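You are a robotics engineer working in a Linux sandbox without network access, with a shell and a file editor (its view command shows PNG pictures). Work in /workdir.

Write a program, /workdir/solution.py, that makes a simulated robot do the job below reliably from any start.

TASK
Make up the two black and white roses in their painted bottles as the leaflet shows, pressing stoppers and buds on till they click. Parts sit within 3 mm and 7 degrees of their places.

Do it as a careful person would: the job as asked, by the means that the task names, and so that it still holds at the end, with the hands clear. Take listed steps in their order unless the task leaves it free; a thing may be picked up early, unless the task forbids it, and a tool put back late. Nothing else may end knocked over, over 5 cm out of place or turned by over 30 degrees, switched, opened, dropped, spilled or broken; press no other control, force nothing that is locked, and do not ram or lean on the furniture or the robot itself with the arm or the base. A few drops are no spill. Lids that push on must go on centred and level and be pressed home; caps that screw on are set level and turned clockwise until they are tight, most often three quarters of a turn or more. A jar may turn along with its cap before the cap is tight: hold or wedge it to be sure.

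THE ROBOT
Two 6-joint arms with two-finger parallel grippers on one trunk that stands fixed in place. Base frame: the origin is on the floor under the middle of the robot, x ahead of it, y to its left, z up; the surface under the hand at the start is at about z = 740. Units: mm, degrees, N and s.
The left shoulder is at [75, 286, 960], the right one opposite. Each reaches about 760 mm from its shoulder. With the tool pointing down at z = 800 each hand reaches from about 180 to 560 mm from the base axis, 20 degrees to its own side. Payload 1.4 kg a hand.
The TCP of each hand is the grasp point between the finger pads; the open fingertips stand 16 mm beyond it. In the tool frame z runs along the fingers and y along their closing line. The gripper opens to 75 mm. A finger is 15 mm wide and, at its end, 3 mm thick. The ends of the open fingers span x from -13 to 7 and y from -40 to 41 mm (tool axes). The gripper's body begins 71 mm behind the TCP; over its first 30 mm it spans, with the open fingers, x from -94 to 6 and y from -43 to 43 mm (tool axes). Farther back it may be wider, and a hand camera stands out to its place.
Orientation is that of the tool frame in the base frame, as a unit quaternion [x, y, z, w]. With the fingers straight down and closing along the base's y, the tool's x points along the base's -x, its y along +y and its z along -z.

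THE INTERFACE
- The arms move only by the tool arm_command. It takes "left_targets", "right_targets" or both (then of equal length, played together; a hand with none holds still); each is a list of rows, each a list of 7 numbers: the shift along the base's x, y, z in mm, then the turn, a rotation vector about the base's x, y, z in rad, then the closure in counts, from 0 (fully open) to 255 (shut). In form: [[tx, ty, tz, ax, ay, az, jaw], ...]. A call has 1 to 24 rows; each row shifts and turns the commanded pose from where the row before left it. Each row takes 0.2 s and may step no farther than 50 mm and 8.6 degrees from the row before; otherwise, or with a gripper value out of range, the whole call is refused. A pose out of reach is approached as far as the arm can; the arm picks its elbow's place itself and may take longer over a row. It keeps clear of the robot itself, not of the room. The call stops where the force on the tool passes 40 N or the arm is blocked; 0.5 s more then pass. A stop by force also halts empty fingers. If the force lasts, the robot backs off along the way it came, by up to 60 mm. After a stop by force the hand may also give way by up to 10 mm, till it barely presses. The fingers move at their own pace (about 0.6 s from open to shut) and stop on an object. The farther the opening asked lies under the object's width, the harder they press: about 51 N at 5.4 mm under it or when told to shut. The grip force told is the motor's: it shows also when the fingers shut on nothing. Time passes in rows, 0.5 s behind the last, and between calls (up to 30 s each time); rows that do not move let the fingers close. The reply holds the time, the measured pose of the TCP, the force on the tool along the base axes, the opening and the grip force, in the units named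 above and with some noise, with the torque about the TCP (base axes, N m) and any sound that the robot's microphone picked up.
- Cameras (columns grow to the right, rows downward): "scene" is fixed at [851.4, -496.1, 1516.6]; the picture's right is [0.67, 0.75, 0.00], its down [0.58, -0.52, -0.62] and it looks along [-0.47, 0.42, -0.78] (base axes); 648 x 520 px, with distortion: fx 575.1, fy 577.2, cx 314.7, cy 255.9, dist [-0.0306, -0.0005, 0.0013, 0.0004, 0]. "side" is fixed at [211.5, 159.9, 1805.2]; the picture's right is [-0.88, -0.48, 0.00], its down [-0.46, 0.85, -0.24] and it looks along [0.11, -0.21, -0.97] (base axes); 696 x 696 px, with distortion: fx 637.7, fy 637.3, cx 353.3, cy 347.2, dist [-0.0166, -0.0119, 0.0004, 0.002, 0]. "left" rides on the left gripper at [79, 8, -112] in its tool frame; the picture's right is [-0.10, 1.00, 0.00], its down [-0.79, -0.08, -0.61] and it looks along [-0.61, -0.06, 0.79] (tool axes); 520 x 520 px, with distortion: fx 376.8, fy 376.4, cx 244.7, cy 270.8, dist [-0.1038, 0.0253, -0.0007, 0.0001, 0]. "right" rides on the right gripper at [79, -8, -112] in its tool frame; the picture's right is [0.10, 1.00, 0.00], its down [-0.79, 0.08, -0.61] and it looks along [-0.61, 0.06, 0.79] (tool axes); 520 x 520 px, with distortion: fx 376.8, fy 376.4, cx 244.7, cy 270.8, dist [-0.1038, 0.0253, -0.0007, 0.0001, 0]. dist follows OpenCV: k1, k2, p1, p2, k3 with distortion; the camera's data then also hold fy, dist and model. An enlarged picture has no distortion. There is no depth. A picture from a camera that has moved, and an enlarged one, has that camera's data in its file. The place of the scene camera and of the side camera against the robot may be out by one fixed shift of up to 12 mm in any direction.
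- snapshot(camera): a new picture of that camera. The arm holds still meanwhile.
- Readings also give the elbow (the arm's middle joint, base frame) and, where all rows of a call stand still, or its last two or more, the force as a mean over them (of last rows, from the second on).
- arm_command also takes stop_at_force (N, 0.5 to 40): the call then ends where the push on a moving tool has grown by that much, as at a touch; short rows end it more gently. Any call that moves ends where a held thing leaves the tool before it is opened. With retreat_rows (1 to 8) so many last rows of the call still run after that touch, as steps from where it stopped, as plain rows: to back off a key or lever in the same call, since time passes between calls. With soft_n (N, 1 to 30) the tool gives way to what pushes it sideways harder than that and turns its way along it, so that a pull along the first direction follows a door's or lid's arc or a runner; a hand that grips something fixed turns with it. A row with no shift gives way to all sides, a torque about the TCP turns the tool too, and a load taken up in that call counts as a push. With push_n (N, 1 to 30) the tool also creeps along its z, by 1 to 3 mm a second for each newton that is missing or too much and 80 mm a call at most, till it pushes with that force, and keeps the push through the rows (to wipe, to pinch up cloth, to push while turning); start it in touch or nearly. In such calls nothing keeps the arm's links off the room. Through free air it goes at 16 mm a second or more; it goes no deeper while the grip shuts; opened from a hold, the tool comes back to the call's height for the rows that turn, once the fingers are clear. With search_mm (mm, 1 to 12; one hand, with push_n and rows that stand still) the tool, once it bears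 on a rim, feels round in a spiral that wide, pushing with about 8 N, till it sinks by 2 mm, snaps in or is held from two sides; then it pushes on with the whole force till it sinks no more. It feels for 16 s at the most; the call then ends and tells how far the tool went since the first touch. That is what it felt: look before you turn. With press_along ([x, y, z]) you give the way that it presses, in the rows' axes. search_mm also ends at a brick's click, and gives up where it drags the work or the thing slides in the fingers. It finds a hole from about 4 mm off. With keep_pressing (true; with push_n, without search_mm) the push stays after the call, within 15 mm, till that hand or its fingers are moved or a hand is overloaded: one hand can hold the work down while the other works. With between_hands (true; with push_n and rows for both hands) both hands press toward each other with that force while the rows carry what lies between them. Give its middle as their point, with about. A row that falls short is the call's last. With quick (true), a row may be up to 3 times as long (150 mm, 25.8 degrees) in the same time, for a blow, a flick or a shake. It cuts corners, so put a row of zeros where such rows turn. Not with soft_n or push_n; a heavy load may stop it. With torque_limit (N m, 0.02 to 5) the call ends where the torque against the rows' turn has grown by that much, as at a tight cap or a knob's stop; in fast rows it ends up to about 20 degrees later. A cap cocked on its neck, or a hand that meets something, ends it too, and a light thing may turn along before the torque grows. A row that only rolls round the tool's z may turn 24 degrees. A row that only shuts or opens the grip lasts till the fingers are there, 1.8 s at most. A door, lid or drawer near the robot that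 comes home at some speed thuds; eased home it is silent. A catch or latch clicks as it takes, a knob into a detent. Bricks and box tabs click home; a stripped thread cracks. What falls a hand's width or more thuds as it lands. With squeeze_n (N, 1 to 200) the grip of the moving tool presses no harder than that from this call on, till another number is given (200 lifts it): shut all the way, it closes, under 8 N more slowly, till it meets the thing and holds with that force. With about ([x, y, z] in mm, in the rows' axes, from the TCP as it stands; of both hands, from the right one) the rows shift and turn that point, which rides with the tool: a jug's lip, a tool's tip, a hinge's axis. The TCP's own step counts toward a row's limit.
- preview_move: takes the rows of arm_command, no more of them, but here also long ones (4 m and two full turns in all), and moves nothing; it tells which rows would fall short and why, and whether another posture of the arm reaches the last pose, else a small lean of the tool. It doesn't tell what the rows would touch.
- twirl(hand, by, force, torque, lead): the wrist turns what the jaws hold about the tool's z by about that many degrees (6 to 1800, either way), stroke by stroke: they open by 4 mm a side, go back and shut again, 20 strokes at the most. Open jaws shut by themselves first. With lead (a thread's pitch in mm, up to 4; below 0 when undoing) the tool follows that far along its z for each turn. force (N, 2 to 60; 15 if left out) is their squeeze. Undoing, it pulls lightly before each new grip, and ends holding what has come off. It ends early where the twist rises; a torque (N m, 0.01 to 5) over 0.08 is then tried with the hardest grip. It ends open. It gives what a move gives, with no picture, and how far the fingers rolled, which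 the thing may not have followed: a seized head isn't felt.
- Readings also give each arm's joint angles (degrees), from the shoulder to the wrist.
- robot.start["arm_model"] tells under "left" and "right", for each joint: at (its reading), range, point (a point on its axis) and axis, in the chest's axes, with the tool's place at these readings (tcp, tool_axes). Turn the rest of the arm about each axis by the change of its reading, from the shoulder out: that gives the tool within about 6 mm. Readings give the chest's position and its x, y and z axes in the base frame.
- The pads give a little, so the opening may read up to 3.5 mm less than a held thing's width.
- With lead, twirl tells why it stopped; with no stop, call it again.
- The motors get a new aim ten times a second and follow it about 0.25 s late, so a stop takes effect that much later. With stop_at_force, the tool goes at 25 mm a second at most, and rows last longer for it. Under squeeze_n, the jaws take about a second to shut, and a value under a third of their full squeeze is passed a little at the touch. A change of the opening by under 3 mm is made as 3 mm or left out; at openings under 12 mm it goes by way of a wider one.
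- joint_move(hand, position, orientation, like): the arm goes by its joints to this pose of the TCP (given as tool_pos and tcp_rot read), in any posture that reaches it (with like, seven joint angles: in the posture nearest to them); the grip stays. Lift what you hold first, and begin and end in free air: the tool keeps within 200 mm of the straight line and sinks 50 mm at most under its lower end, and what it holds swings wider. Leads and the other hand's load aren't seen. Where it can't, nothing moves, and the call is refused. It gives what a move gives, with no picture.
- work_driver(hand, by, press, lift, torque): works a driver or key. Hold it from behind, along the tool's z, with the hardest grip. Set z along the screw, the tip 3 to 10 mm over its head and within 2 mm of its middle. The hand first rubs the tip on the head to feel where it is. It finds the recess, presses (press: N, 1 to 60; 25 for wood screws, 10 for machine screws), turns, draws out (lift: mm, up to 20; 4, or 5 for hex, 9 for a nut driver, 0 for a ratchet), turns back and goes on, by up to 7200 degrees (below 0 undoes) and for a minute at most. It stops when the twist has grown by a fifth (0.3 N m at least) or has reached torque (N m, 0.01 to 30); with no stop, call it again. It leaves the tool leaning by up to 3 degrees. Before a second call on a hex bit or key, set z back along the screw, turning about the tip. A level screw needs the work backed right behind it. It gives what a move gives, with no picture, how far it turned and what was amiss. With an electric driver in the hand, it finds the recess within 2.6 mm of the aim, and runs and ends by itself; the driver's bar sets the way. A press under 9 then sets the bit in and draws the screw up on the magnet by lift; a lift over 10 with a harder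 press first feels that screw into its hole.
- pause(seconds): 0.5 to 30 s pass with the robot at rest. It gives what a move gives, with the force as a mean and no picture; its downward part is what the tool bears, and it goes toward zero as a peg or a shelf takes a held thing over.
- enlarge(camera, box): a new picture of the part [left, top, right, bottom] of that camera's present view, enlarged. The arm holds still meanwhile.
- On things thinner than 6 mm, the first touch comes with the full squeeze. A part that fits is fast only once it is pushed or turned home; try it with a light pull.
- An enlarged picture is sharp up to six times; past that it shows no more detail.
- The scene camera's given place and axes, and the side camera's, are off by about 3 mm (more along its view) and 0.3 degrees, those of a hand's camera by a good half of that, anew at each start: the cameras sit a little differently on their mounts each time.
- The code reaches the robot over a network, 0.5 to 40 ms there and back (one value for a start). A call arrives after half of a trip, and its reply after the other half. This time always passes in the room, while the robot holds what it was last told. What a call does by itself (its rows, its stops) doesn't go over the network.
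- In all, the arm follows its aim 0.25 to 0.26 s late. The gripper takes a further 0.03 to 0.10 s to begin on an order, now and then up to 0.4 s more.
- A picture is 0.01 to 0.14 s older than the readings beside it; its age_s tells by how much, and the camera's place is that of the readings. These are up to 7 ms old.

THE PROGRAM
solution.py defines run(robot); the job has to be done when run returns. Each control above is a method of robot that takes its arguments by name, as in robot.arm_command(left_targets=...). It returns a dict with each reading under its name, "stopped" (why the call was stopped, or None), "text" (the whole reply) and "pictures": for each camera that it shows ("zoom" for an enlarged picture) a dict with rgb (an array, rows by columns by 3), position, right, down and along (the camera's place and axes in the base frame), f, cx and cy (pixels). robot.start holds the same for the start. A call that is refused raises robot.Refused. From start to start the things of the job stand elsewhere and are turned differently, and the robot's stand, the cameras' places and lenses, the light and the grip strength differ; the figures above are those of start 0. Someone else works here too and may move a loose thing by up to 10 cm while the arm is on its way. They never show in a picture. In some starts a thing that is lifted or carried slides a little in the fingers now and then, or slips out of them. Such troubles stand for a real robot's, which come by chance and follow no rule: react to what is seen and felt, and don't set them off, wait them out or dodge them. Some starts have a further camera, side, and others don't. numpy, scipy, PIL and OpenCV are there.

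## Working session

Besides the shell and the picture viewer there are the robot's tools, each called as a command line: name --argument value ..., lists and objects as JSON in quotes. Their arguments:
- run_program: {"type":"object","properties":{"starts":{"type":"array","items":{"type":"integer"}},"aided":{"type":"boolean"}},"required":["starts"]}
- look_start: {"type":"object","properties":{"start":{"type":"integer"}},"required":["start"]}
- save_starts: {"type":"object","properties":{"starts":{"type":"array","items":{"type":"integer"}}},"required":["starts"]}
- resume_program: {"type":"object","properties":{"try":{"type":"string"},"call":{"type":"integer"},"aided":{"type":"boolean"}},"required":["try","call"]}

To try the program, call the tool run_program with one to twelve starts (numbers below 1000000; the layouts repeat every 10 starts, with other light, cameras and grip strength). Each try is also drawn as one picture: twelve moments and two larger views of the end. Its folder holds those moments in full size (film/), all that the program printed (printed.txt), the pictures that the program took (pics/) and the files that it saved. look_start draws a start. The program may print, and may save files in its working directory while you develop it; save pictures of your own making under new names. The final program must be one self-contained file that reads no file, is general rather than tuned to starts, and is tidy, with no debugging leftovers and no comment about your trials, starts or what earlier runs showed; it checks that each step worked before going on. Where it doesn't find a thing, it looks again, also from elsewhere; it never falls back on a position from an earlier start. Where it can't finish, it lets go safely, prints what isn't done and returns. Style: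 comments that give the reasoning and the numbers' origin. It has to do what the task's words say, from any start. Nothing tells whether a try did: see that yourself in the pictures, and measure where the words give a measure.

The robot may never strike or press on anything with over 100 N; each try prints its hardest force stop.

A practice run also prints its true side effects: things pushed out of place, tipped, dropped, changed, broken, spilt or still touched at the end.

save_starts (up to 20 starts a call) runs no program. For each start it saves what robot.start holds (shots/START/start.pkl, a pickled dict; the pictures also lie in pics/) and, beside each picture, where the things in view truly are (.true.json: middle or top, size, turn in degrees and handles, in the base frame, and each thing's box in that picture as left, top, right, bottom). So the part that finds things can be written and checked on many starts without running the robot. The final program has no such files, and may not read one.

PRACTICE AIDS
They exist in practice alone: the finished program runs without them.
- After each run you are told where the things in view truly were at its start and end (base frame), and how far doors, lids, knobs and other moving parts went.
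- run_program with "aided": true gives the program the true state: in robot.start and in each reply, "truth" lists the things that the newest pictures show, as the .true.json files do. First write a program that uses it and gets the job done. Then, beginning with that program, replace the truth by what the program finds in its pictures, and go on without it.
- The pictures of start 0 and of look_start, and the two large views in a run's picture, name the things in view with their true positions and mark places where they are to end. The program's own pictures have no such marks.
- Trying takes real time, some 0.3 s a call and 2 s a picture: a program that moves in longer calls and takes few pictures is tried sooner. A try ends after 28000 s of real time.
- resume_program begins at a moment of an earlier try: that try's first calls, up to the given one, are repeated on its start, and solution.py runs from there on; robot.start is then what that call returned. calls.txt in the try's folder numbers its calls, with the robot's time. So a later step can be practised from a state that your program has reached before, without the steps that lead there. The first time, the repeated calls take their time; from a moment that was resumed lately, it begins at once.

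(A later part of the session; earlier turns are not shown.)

View /workdir/tmp/a.png

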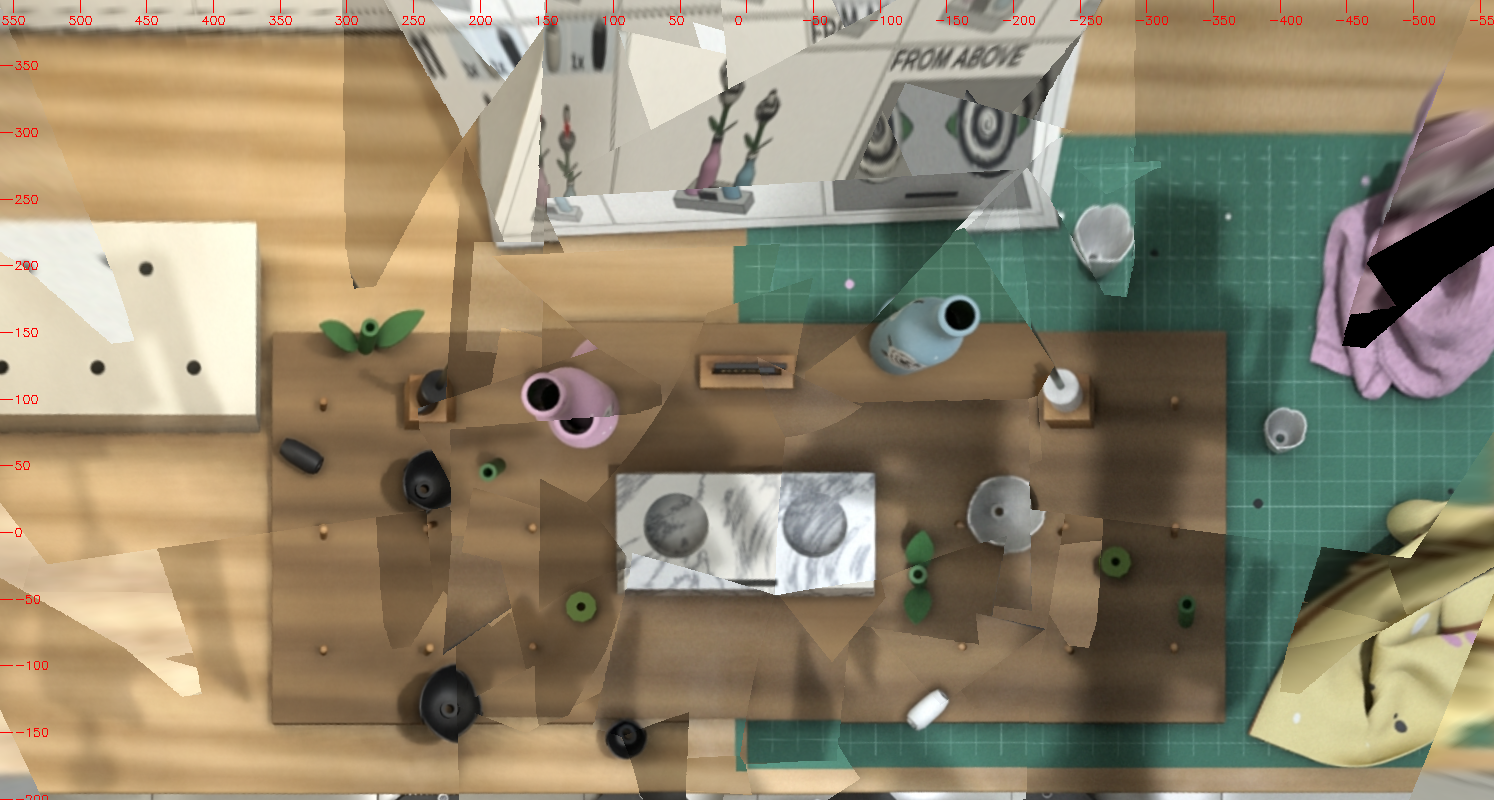

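```bash
cd /workdir && ls -la . src tmp && wc -l src/*.py && cat build.sh
```

```text
.:
total 96
drwxr-xr-x  9 agent agent  4096 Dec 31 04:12 .
drwxr-xr-x 22 root  root   4096 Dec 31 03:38 ..
drwxr-xr-x  2 agent agent  4096 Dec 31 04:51 __pycache__
-rwxr-xr-x  1 agent agent   282 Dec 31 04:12 build.sh
drwxr-xr-x  2 agent agent  4096 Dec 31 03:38 pics
drwxr-xr-x 18 agent agent  4096 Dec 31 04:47 runs
drwxr-xr-x 22 agent agent  4096 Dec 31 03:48 shots
-rw-r--r--  1 agent agent 49460 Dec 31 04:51 solution.py
drwxr-xr-x  2 agent agent  4096 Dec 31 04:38 src
drwxr-xr-x  3 agent agent  4096 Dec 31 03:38 start0
drwxr-xr-x  2 agent agent  4096 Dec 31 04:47 tmp

src:
total 76
drwxr-xr-x 2 agent agent  4096 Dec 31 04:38 .
drwxr-xr-x 9 agent agent  4096 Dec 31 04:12 ..
-rw-r--r-- 1 agent agent  5770 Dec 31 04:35 a_geom.py
-rw-r--r-- 1 agent agent  6004 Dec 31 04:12 b_arm.py
-rw-r--r-- 1 agent agent  7429 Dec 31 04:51 c_move.py
-rw-r--r-- 1 agent agent  5178 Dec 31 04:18 d_solid.py
-rw-r--r-- 1 agent agent  4974 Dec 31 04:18 e_plan.py
-rw-r--r-- 1 agent agent  7803 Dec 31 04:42 f_calib.py
-rw-r--r-- 1 agent agent 10165 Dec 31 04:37 g_fit.py
-rw-r--r-- 1 agent agent  2137 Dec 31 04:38 h_kit.py
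-rw-r--r-- 1 agent agent  1669 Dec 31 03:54 kin0.py

tmp:
total 12116
drwxr-xr-x 2 agent agent    4096 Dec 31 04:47 .
drwxr-xr-x 9 agent agent    4096 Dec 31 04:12 ..
-rw-r--r-- 1 agent agent 1371066 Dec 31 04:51 a.png
-rw-r--r-- 1 agent agent 2591458 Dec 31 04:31 b.png
-rw-r--r-- 1 agent agent    4414 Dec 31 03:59 ba.py
-rw-r--r-- 1 agent agent 2388284 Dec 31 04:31 c.png
-rw-r--r-- 1 agent agent 3117472 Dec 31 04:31 d.png
-rw-r--r-- 1 agent agent 2785043 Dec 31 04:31 e.png
-rw-r--r-- 1 agent agent    2098 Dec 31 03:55 e1.py
-rw-r--r-- 1 agent agent    1733 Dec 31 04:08 e2.py
-rw-r--r-- 1 agent agent     988 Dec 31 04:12 e3.py
-rw-r--r-- 1 agent agent    1813 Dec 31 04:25 e4.py
-rw-r--r-- 1 agent agent     336 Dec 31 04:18 e4run.py
-rw-r--r-- 1 agent agent    2644 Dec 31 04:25 e5.py
-rw-r--r-- 1 agent agent     798 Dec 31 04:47 e6.py
-rw-r--r-- 1 agent agent    1073 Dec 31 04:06 em.py
-rw-r--r-- 1 agent agent    2300 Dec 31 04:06 em2.py
-rw-r--r-- 1 agent agent     306 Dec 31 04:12 env.py
-rw-r--r-- 1 agent agent     509 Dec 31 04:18 fake.py
-rw-r--r-- 1 agent agent   49460 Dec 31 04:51 lib.py
-rw-r--r-- 1 agent agent     650 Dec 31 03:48 mont.py
-rw-r--r-- 1 agent agent    1214 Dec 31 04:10 ortho.py
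-rw-r--r-- 1 agent agent     988 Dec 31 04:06 ramp.py
-rw-r--r-- 1 agent agent     911 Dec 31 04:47 s.py
-rw-r--r-- 1 agent agent    4005 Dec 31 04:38 shapes_dev.py
-rw-r--r-- 1 agent agent     780 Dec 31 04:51 t.py
-rw-r--r-- 1 agent agent     372 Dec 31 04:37 t2.py
  160 src/a_geom.py
  108 src/b_arm.py
  134 src/c_move.py
  114 src/d_solid.py
   99 src/e_plan.py
  135 src/f_calib.py
  181 src/g_fit.py
   48 src/h_kit.py
   37 src/kin0.py
 1016 total
#!/bin/bash
# usage: build.sh [experiment file]  -> solution.py ; always also writes tmp/lib.py for offline work
cd /workdir
cat src/[a-j]_*.py > tmp/lib.py
if [ -n "$1" ]; then cat tmp/lib.py "$@" > solution.py; else cp tmp/lib.py solution.py; fi
python3 -m py_compile solution.py
```

```bash
cd /workdir && cat src/a_geom.py src/b_arm.py src/c_move.py
```

```text
"""Make up the pair of bottle roses as the leaflet shows."""
import itertools

import cv2
import numpy as np
from scipy.linalg import block_diag
from scipy.spatial import ConvexHull
from scipy.spatial.transform import Rotation

X, Y, Z = np.eye(3)


class Trouble(Exception):
    """A step did not work out; the message says what was seen or felt."""


# --------------------------------------------------------------------------------------
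# Geometry.  Poses are 4 x 4 matrices in mm; angles are in degrees; arrays may be stacked.
# --------------------------------------------------------------------------------------

def norm(v):
    return np.linalg.norm(v, axis=-1)


def unit(v):
    v = np.asarray(v, float)
    return v / np.maximum(norm(v), 1e-12)[..., None]


def turn(rotvec):
    """Rotation matrices for rotation vectors given in degrees."""
    v = np.radians(np.asarray(rotvec, float))
    return Rotation.from_rotvec(v.reshape(-1, 3)).as_matrix().reshape(v.shape + (3,))


def about(axis, angle):
    return turn(np.asarray(angle, float)[..., None] * axis)


def turn_of(R):
    """Rotation vectors in degrees for rotation matrices."""
    return np.degrees(Rotation.from_matrix(R.reshape(-1, 3, 3)).as_rotvec()).reshape(R.shape[:-1])


def angle(a, b):
    return np.degrees(np.arccos(np.clip((unit(a) * unit(b)).sum(-1), -1, 1)))


def pose(R=np.eye(3), p=(0, 0, 0)):
    R, p = np.asarray(R, float), np.asarray(p, float)
    T = np.zeros(np.broadcast_shapes(R.shape[:-2], p.shape[:-1]) + (4, 4))
    T[..., :3, :3], T[..., :3, 3], T[..., 3, 3] = R, p, 1
    return T


def inv(T):
    R = np.swapaxes(T[..., :3, :3], -1, -2)
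    return pose(R, -(R @ T[..., :3, 3:])[..., 0])


def carry(T, points):
    """Points (n x 3, or one) taken through one pose or a stack of them."""
    points = np.asarray(points, float)
    if points.ndim == 1:
        return T[..., :3, :3] @ points + T[..., :3, 3]
    return points @ np.swapaxes(T[..., :3, :3], -1, -2) + T[..., None, :3, 3]


def nudged(T, step):
    """T shifted by step[:3] and turned about its own origin by step[3:], along world axes."""
    step = np.asarray(step, float)
    return pose(turn(step[..., 3:]) @ T[..., :3, :3], T[..., :3, 3] + step[..., :3])


def shifted(T, shift):
    return pose(T[..., :3, :3], T[..., :3, 3] + shift)


def step_to(A, B):
    """The step for which nudged(A, step) is B."""
    R = B[..., :3, :3] @ np.swapaxes(A[..., :3, :3], -1, -2)
    return np.concatenate([B[..., :3, 3] - A[..., :3, 3], turn_of(R)], -1)


def swing(a, b):
    """The shortest rotation that takes direction a to direction b."""
    axis = np.cross(a, b)
    axis = np.where(norm(axis)[..., None] < 1e-9, np.cross(a, X + 0.37 * Y), axis)
    return turn(unit(axis) * angle(a, b)[..., None])


def grid(*axes):
    """All combinations of the given values, one flat array for each axis."""
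    return [g.ravel() for g in np.meshgrid(*axes, indexing="ij")]


class View:
    """A picture without distortion, together with the pose of its camera."""

    def __init__(self, picture, T):
        self.K = np.array([[picture["f"], 0, picture["cx"]],
                           [0, picture.get("fy", picture["f"]), picture["cy"]], [0, 0, 1.0]])
        self.rgb = np.ascontiguousarray(picture["rgb"], np.uint8)
        if "dist" in picture:
            self.rgb = cv2.undistort(self.rgb, self.K, np.asarray(picture["dist"], float))
        self.T, self.f = T, self.K[0, 0]
        self.size = np.array(self.rgb.shape[1::-1])
        self.screens = []           # bodies of the robot that stand in this view
        self.doubt = 0.35           # mm that it may be off sideways, as calibration leaves it
        self.tensor = None

    @property
    def eye(self):
        return self.T[:3, 3]

    def project(self, points):
        """Pixels and depths of world points."""
        p = (points - self.eye) @ self.T[:3, :3] @ self.K.T
        return p[..., :2] / np.maximum(p[..., 2:], 1.0), p[..., 2]

    def rays(self, pixels):
        ones = np.ones(np.shape(pixels)[:-1] + (1,))
        return np.concatenate([pixels, ones], -1) @ np.linalg.inv(self.K).T @ self.T[:3, :3].T

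    def on_plane(self, pixels, z):
        rays = self.rays(pixels)
        return self.eye + rays * (z - self.eye[2]) / np.minimum(rays[..., 2:], -1e-6)

    def inside(self, pixels, margin=2):
        return ((pixels >= margin) & (pixels < self.size - 1 - margin)).all(-1)

    def cover(self, solids):
        """A mask of the pixels that the solids cover."""
        mask = np.zeros(self.rgb.shape[:2], np.uint8)
        for solid in solids:
            pixels, depth = self.project(solid.corners)
            if (depth > 5).sum() >= 3:
                outline = cv2.convexHull(np.clip(pixels[depth > 5], -1e4, 1e4).astype(np.float32))
                cv2.fillConvexPoly(mask, outline.round().astype(np.int32), 1)
        return mask

    def open_mask(self):
        """A mask of the pixels that are well clear of the robot."""
        grow = 2 * int(self.f / 60) + 1
        return 1 - cv2.dilate(self.cover(self.screens), np.ones((grow, grow), np.uint8))


def camera_pose(picture):
    axes = np.array([picture["right"], picture["down"], picture["along"]]).T
    return pose(Rotation.from_matrix(axes).as_matrix(), picture["position"])


def sample(image, pixels):
    """Bilinear samples of an image at an array of pixels."""
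    flat = np.asarray(pixels, np.float32).reshape(-1, 2)
    padded = np.concatenate([flat, np.zeros((-len(flat) % 256 or 256, 2), np.float32)])
    out = cv2.remap(image, padded.reshape(-1, 256, 2), None, cv2.INTER_LINEAR,
                    borderMode=cv2.BORDER_REPLICATE)
    return out.reshape((-1,) + image.shape[2:])[:len(flat)].reshape(pixels.shape[:-1] + image.shape[2:])


# --------------------------------------------------------------------------------------
# The arms.  Joint vectors hold the six real joints as they are read: base, shoulder,
# elbow, wrist pitch, wrist swing, roll.
# --------------------------------------------------------------------------------------

REAL_JOINTS = [0, 1, 3, 4, 5, 6]            # the third of the seven that are told is rigid
FLIP = np.diag([-1.0, 1.0, -1.0])           # the tool's axes when it points straight down


class Chain:
    """Forward and inverse kinematics of one arm. The lengths are those of arm_model."""

    LINKS = np.array([264.0, 252.24, 74.0])     # upper arm, forearm, wrist
    KINK = 13.76                                # the forearm's chord rises 60 mm in 245 mm
    SHOULDER = 20.0                             # ahead of the base joint's axis
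    TCP = np.array([-44.0, 0.0, -166.3])        # from where swing and roll axes cross

    def __init__(self, side, base=np.zeros(6), links=np.zeros(3)):
        self.side = side
        self.base = nudged(pose(p=[60, 300 * side, 960]), base)
        self.links = self.LINKS + links

    def frames(self, q):
        """The tool's pose, and for each joint a point on its axis and that axis."""
        q = np.moveaxis(np.asarray(q, float), -1, 0)
        yaw = self.base[:3, :3] @ about(Z, -self.side * q[0])
        shoulder = self.base[:3, 3] + self.SHOULDER * yaw[..., 0]
        elbow = shoulder + self.links[0] * (yaw @ about(Y, q[1]))[..., 2]
        wrist = elbow + self.links[1] * (yaw @ about(Y, q[1] + q[2] - 90 - self.KINK))[..., 0]
        pitch = yaw @ about(Y, q[1] + q[2] + q[3] - 180)
        cross = wrist - self.links[2] * pitch[..., 2]
        R = pitch @ about(X, self.side * (q[4] - 90)) @ about(Z, self.side * q[5])
        points = [self.base[:3, 3] + 0 * shoulder, shoulder, elbow, wrist, cross, cross]
        axes = [-self.side * yaw[..., 2], yaw[..., 1], yaw[..., 1], yaw[..., 1],
                self.side * pitch[..., 0], self.side * R[..., 2]]
        return pose(R @ FLIP, cross + R @ self.TCP), np.stack(points, -2), np.stack(axes, -2)

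    def forward(self, q):
        return self.frames(q)[0]

    def jacobian(self, q, point=None):
        """Shift of a point on the tool (the TCP if none) and turn, per degree of each joint."""
        T, points, axes = self.frames(q)
        point = T[:3, 3] if point is None else point
        return np.vstack([np.radians(np.cross(axes, point - points)).T, axes.T])

    def inverse(self, T):
        """Joints for tool poses, elbow up; NaN where the pose is too far away."""
        T = inv(self.base) @ T
        R = T[..., :3, :3] @ FLIP
        cross = T[..., :3, 3] - R @ self.TCP
        yaw = np.degrees(np.arctan2(cross[..., 1], cross[..., 0]))
        M = about(Z, -yaw) @ R
        pitch = np.arctan2(M[..., 0, 2], M[..., 2, 2])
        upper, fore, wrist = self.links
        out = norm(cross[..., :2]) - self.SHOULDER + wrist * np.sin(pitch)
        up = cross[..., 2] + wrist * np.cos(pitch)
        with np.errstate(invalid="ignore"):
            bend = np.arccos((out ** 2 + up ** 2 - upper ** 2 - fore ** 2) / (2 * upper * fore))
        lean = np.degrees(np.arctan2(out, up) - np.arctan2(fore * np.sin(bend), upper + fore * np.cos(bend)))
        elbow = np.degrees(bend) + self.KINK
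        return np.stack([-self.side * yaw, lean, elbow, np.degrees(pitch) + 180 - lean - elbow,
                         90 - self.side * np.degrees(np.arcsin(np.clip(M[..., 1, 2], -1, 1))),
                         self.side * np.degrees(np.arctan2(M[..., 1, 0], M[..., 1, 1]))], -1)


class Errors:
    """How the true arm differs from what its motors read. Each entry: usual value, spread."""

    PRIOR = {
        "zero": ([0] * 6, [1, 1, 1.5, 3, 3, 3]),                      # joint zeros, degrees
        "base": ([0] * 6, [7, 7, 4, 0.4, 0.6, 0.4]),                  # mm and degrees
        "links": ([0] * 3, [1.5] * 3),                                # mm
        "mount": ([0] * 6, [2, 2, 2, 0.25, 0.25, 0.25]),              # the camera on the hand
        "sag": ([0, 0.11, -0.15, 0.8, 0.9, 0], [1e-3, 0.06, 0.08, 0.25, 0.5, 1e-3]),  # degrees per N m
        "gain": ([0, -0.55, 0, 0, 0, 0], [0.15, 0.3, 0.25, 0.3, 0.2, 0.05]),       # degrees per radian
        "play": ([0.17, 0.06, 0.04, 0.04, 0.07, 0.07], [0.03] * 6),   # half the backlash, degrees
    }
    MEAN, SPREAD = (np.concatenate(column).astype(float) for column in zip(*PRIOR.values()))
    MIDDLE = np.array([25, 20, 90, 60, 90, 0])
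    MASSES = [1.5, 1.0, 0.45, 0.4, 0.8]         # kg, estimates for the links from the upper arm out

    def __init__(self, side, mount, values=MEAN):
        ends = np.cumsum([len(mean) for mean, _ in self.PRIOR.values()])
        self.zero, base, links, shift, self.sag, self.gain, self.play = np.split(values, ends[:-1])
        self.values, self.chain, self.mount = values, Chain(side, base, links), nudged(mount, shift)

    def bend(self, q, slack):
        """True minus read joint angles. slack tells to which side the backlash is taken up."""
        T, points, axes = self.chain.frames(q)
        middles = [(points[..., i, :] + points[..., i + 1, :]) / 2 for i in (1, 2, 3, 4)]
        middles.append(carry(T, [-35, 0, -100]))
        torque = np.zeros(np.shape(q))
        for i, (middle, mass) in enumerate(zip(middles, self.MASSES)):
            lever = (middle[..., None, :] - points[..., :i + 2, :]) / 1000
            torque[..., :i + 2] += (np.cross(lever, -9.81 * mass * Z) * axes[..., :i + 2, :]).sum(-1)
        return self.zero + self.sag * torque + self.gain * np.radians(q - self.MIDDLE) - self.play * slack

    def tool(self, q, slack=0):
        return self.chain.forward(q + self.bend(q, slack))

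    def joints(self, T, slack=0):
        """The readings at which the tool truly has the pose T."""
        true = self.chain.inverse(T)
        safe = np.nan_to_num(true)
        return true - self.bend(safe - self.bend(safe, slack), slack)


class Arm:
    """One arm: what it was told, what it reads, and where it truly is."""

    # A joint comes to rest this far behind its command (degrees), going up and going down.
    LAG_UP = np.array([0.45, 0.95, 0.65, 0.50, 0.70, 0.65])
    LAG_DOWN = np.array([0.30, 1.45, 0.85, 0.55, 0.55, 0.55])
    SLIP = np.array([0.15, 0.2, 0.4, 0.15, 0.06, 0.1])      # the scatter of one small step, degrees

    def __init__(self, robot, name):
        self.robot, self.name = robot, name
        self.side = 1 if name == "left" else -1
        self.ideal = Chain(self.side)
        model = robot.start["arm_model"][name]
        self.limits = np.array(model["range"], float)[REAL_JOINTS]
        self.q = np.array(model["at"], float)[REAL_JOINTS]
        self.told, self.slack, self.jaw = self.q.copy(), np.zeros(6), 0
        self.lens = robot.start["pictures"][name]
        self.given_mount = inv(self.ideal.forward(self.q)) @ camera_pose(self.lens)
        self.errors = Errors(self.side, self.given_mount)
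        self.read(robot.start)

    def read(self, reply):
        """Take in a reply. Joints come in tenths of a degree; the tool's pose refines them."""
        coarse = np.array(reply[self.name + "_joint angles"], float)[REAL_JOINTS]
        tool = pose(Rotation.from_quat(reply[self.name + "_tcp_rot"]).as_matrix(), reply[self.name + "_tool_pos"])
        noise = np.array([0.1] * 3 + [0.04] * 3 + [0.03] * 6)
        rows = np.vstack([self.ideal.jacobian(coarse), np.eye(6)]) / noise[:, None]
        misfit = np.r_[step_to(self.ideal.forward(coarse), tool), np.zeros(6)] / noise
        q = coarse + np.linalg.lstsq(rows, misfit, rcond=None)[0]
        self.slack = np.clip(self.slack + (q - self.q) / np.maximum(self.errors.play, 0.02), -1, 1)
        self.q = q
        self.gap = reply[self.name + "_finger_gap"]
        self.grip = reply[self.name + "_finger_force"]
        self.force = np.array(reply[self.name + "_contact_force"], float)

    @property
    def tool(self):
        return self.errors.tool(self.q, self.slack)

    def play(self, path, rest=0, pace=1.0, **options):
        """Command the joints along a path, then stand still for so many rows."""
        joints = [self.told]
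        for q in path:
            ends = self.ideal.forward(np.linspace(joints[-1], q, 9))
            steps = step_to(ends[:-1], ends[1:])
            # A row may step 50 mm and 8.6 degrees; stay well under both.
            count = len(steps) * max(norm(steps[:, :3]).max() / 42, norm(steps[:, 3:]).max() / 7.5) / pace
            joints.extend(np.linspace(joints[-1], q, max(1, int(np.ceil(count))) + 1)[1:])
        joints = np.array(joints + [joints[-1]] * rest)
        poses = self.ideal.forward(joints)
        steps = step_to(poses[:-1], poses[1:])
        rows = [[*map(float, s[:3]), *map(float, np.radians(s[3:])), int(self.jaw)] for s in steps]
        for first in range(0, len(rows), 24):
            reply = self.robot.arm_command(**{self.name + "_targets": rows[first:first + 24]}, **options)
            self.read(reply)
            self.told = joints[min(first + 24, len(rows))]
            if reply["stopped"]:
                break
        return reply

    def lead(self, direction):
        """How far a command must lie ahead for the joints to arrive, coming this way."""
        way = np.clip(direction / 0.15, -1, 1)
        return way * np.where(way > 0, self.LAG_UP, self.LAG_DOWN)

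    def centred(self):
        """The command that leaves every joint in the middle of its friction band."""
        return self.q + (self.LAG_UP - self.LAG_DOWN) / 2

    def go(self, path, rest=4, **options):
        """Run along the waypoints and come to rest at the last one."""
        before = self.q if len(path) < 2 else path[-2]
        return self.play(list(path[:-1]) + [path[-1] + self.lead(path[-1] - before)], rest, **options)

    def settle(self, goal, point, within, turned_within=(2.5, 2.5, 2.5), tries=14):
        """Work the tool toward the goal till a point on it is within so many mm along x, y and z.

        The joints stick and slip, so small steps are made by short pulses of the command, and the
        friction that each joint meets here is learnt on the way. The wrist steps most finely and
        makes up for the rest.
        """
        scale = 1 / np.r_[np.ones(3) * within, turned_within]
        middle, band = self.centred(), np.tile((self.LAG_UP + self.LAG_DOWN) / 2, (2, 1))
        choices = np.array(list(itertools.product((0, 1), repeat=6)))[1:]
        luck = np.random.default_rng(0).normal(size=(100, 1, 6))
        for _ in range(tries):
            tool, start = self.tool, self.q
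            miss = np.r_[carry(goal, point) - carry(tool, point), step_to(tool, goal)[3:]] * scale
            if max(norm(miss[:2]), np.abs(miss[2:]).max()) < 1:
                return True
            # Among all sets of joints, move the one that is likeliest to end within the bounds.
            weight = np.array([1, 1, 1, 1.6, 1.6, 1.6])
            effect = self.errors.chain.jacobian(start + self.errors.bend(start, 0), carry(tool, point))
            effect, miss = effect * (scale * weight)[:, None], miss * weight
            steps = np.linalg.pinv(effect * choices[:, None]) @ miss * choices
            made = steps + luck * (self.SLIP + 0.1 * np.abs(steps)) * choices
            left = miss - made @ effect.T
            want = steps[np.argmax((1 / (1 + norm(left[..., :2]) ** 6 + (left[..., 2:] ** 6).sum(-1))).mean(0))]
            way = np.sign(want)
            sides = (way > 0).astype(int), np.arange(6)
            middle = np.where(way, self.centred(), middle)
            push = want + way * band[sides]
            # The motors' lag passes on little more than half of a pulse that lasts one row.
            short = np.abs(want) < 0.35
            rows = [middle + np.where(short, 0, push * share) for share in (0.6, 1)] if not short.all() else []
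            self.play(rows + [middle + np.where(short, 1.8 * push, push), middle + want], 1)
            band[sides] += 0.7 * np.clip((want - (self.q - start)) * way, -0.2, 0.2)
            middle = np.where(way, self.centred(), middle)
        return False

    def solids(self):
        tool = self.tool
        return [solid.at(tool) for solid in finger_solids(self.gap) + HAND_SOLIDS]

    def look(self, point=None, width=None):
        """A picture from the hand's camera: all of it, or so many mm wide round a point."""
        T = self.tool @ self.errors.mount
        if point is None:
            picture = self.robot.snapshot(camera=self.name)["pictures"][self.name]
        else:
            lens, seen = self.lens, carry(inv(T), point)
            flat = seen[:2] / seen[2]
            middle = lens["f"] * flat * (1 + lens["dist"][0] * flat @ flat) + [lens["cx"], lens["cy"]]
            size = np.array(lens["rgb"].shape[1::-1])
            # Past six times an enlargement shows no more detail.
            half = int(np.clip(lens["f"] * width / seen[2] / 2, size.min() / 12, size.min() / 2 - 2))
            middle = np.clip(middle, half, size - half - 1).astype(int)
            corners = [int(c) for c in (*(middle - half), *(middle + half))]
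            picture = self.robot.enlarge(camera=self.name, box=corners)["pictures"]["zoom"]
        view = View(picture, T)
        view.arm, view.q, view.slack, view.screens = self, self.q, self.slack, self.solids()
        return view
```

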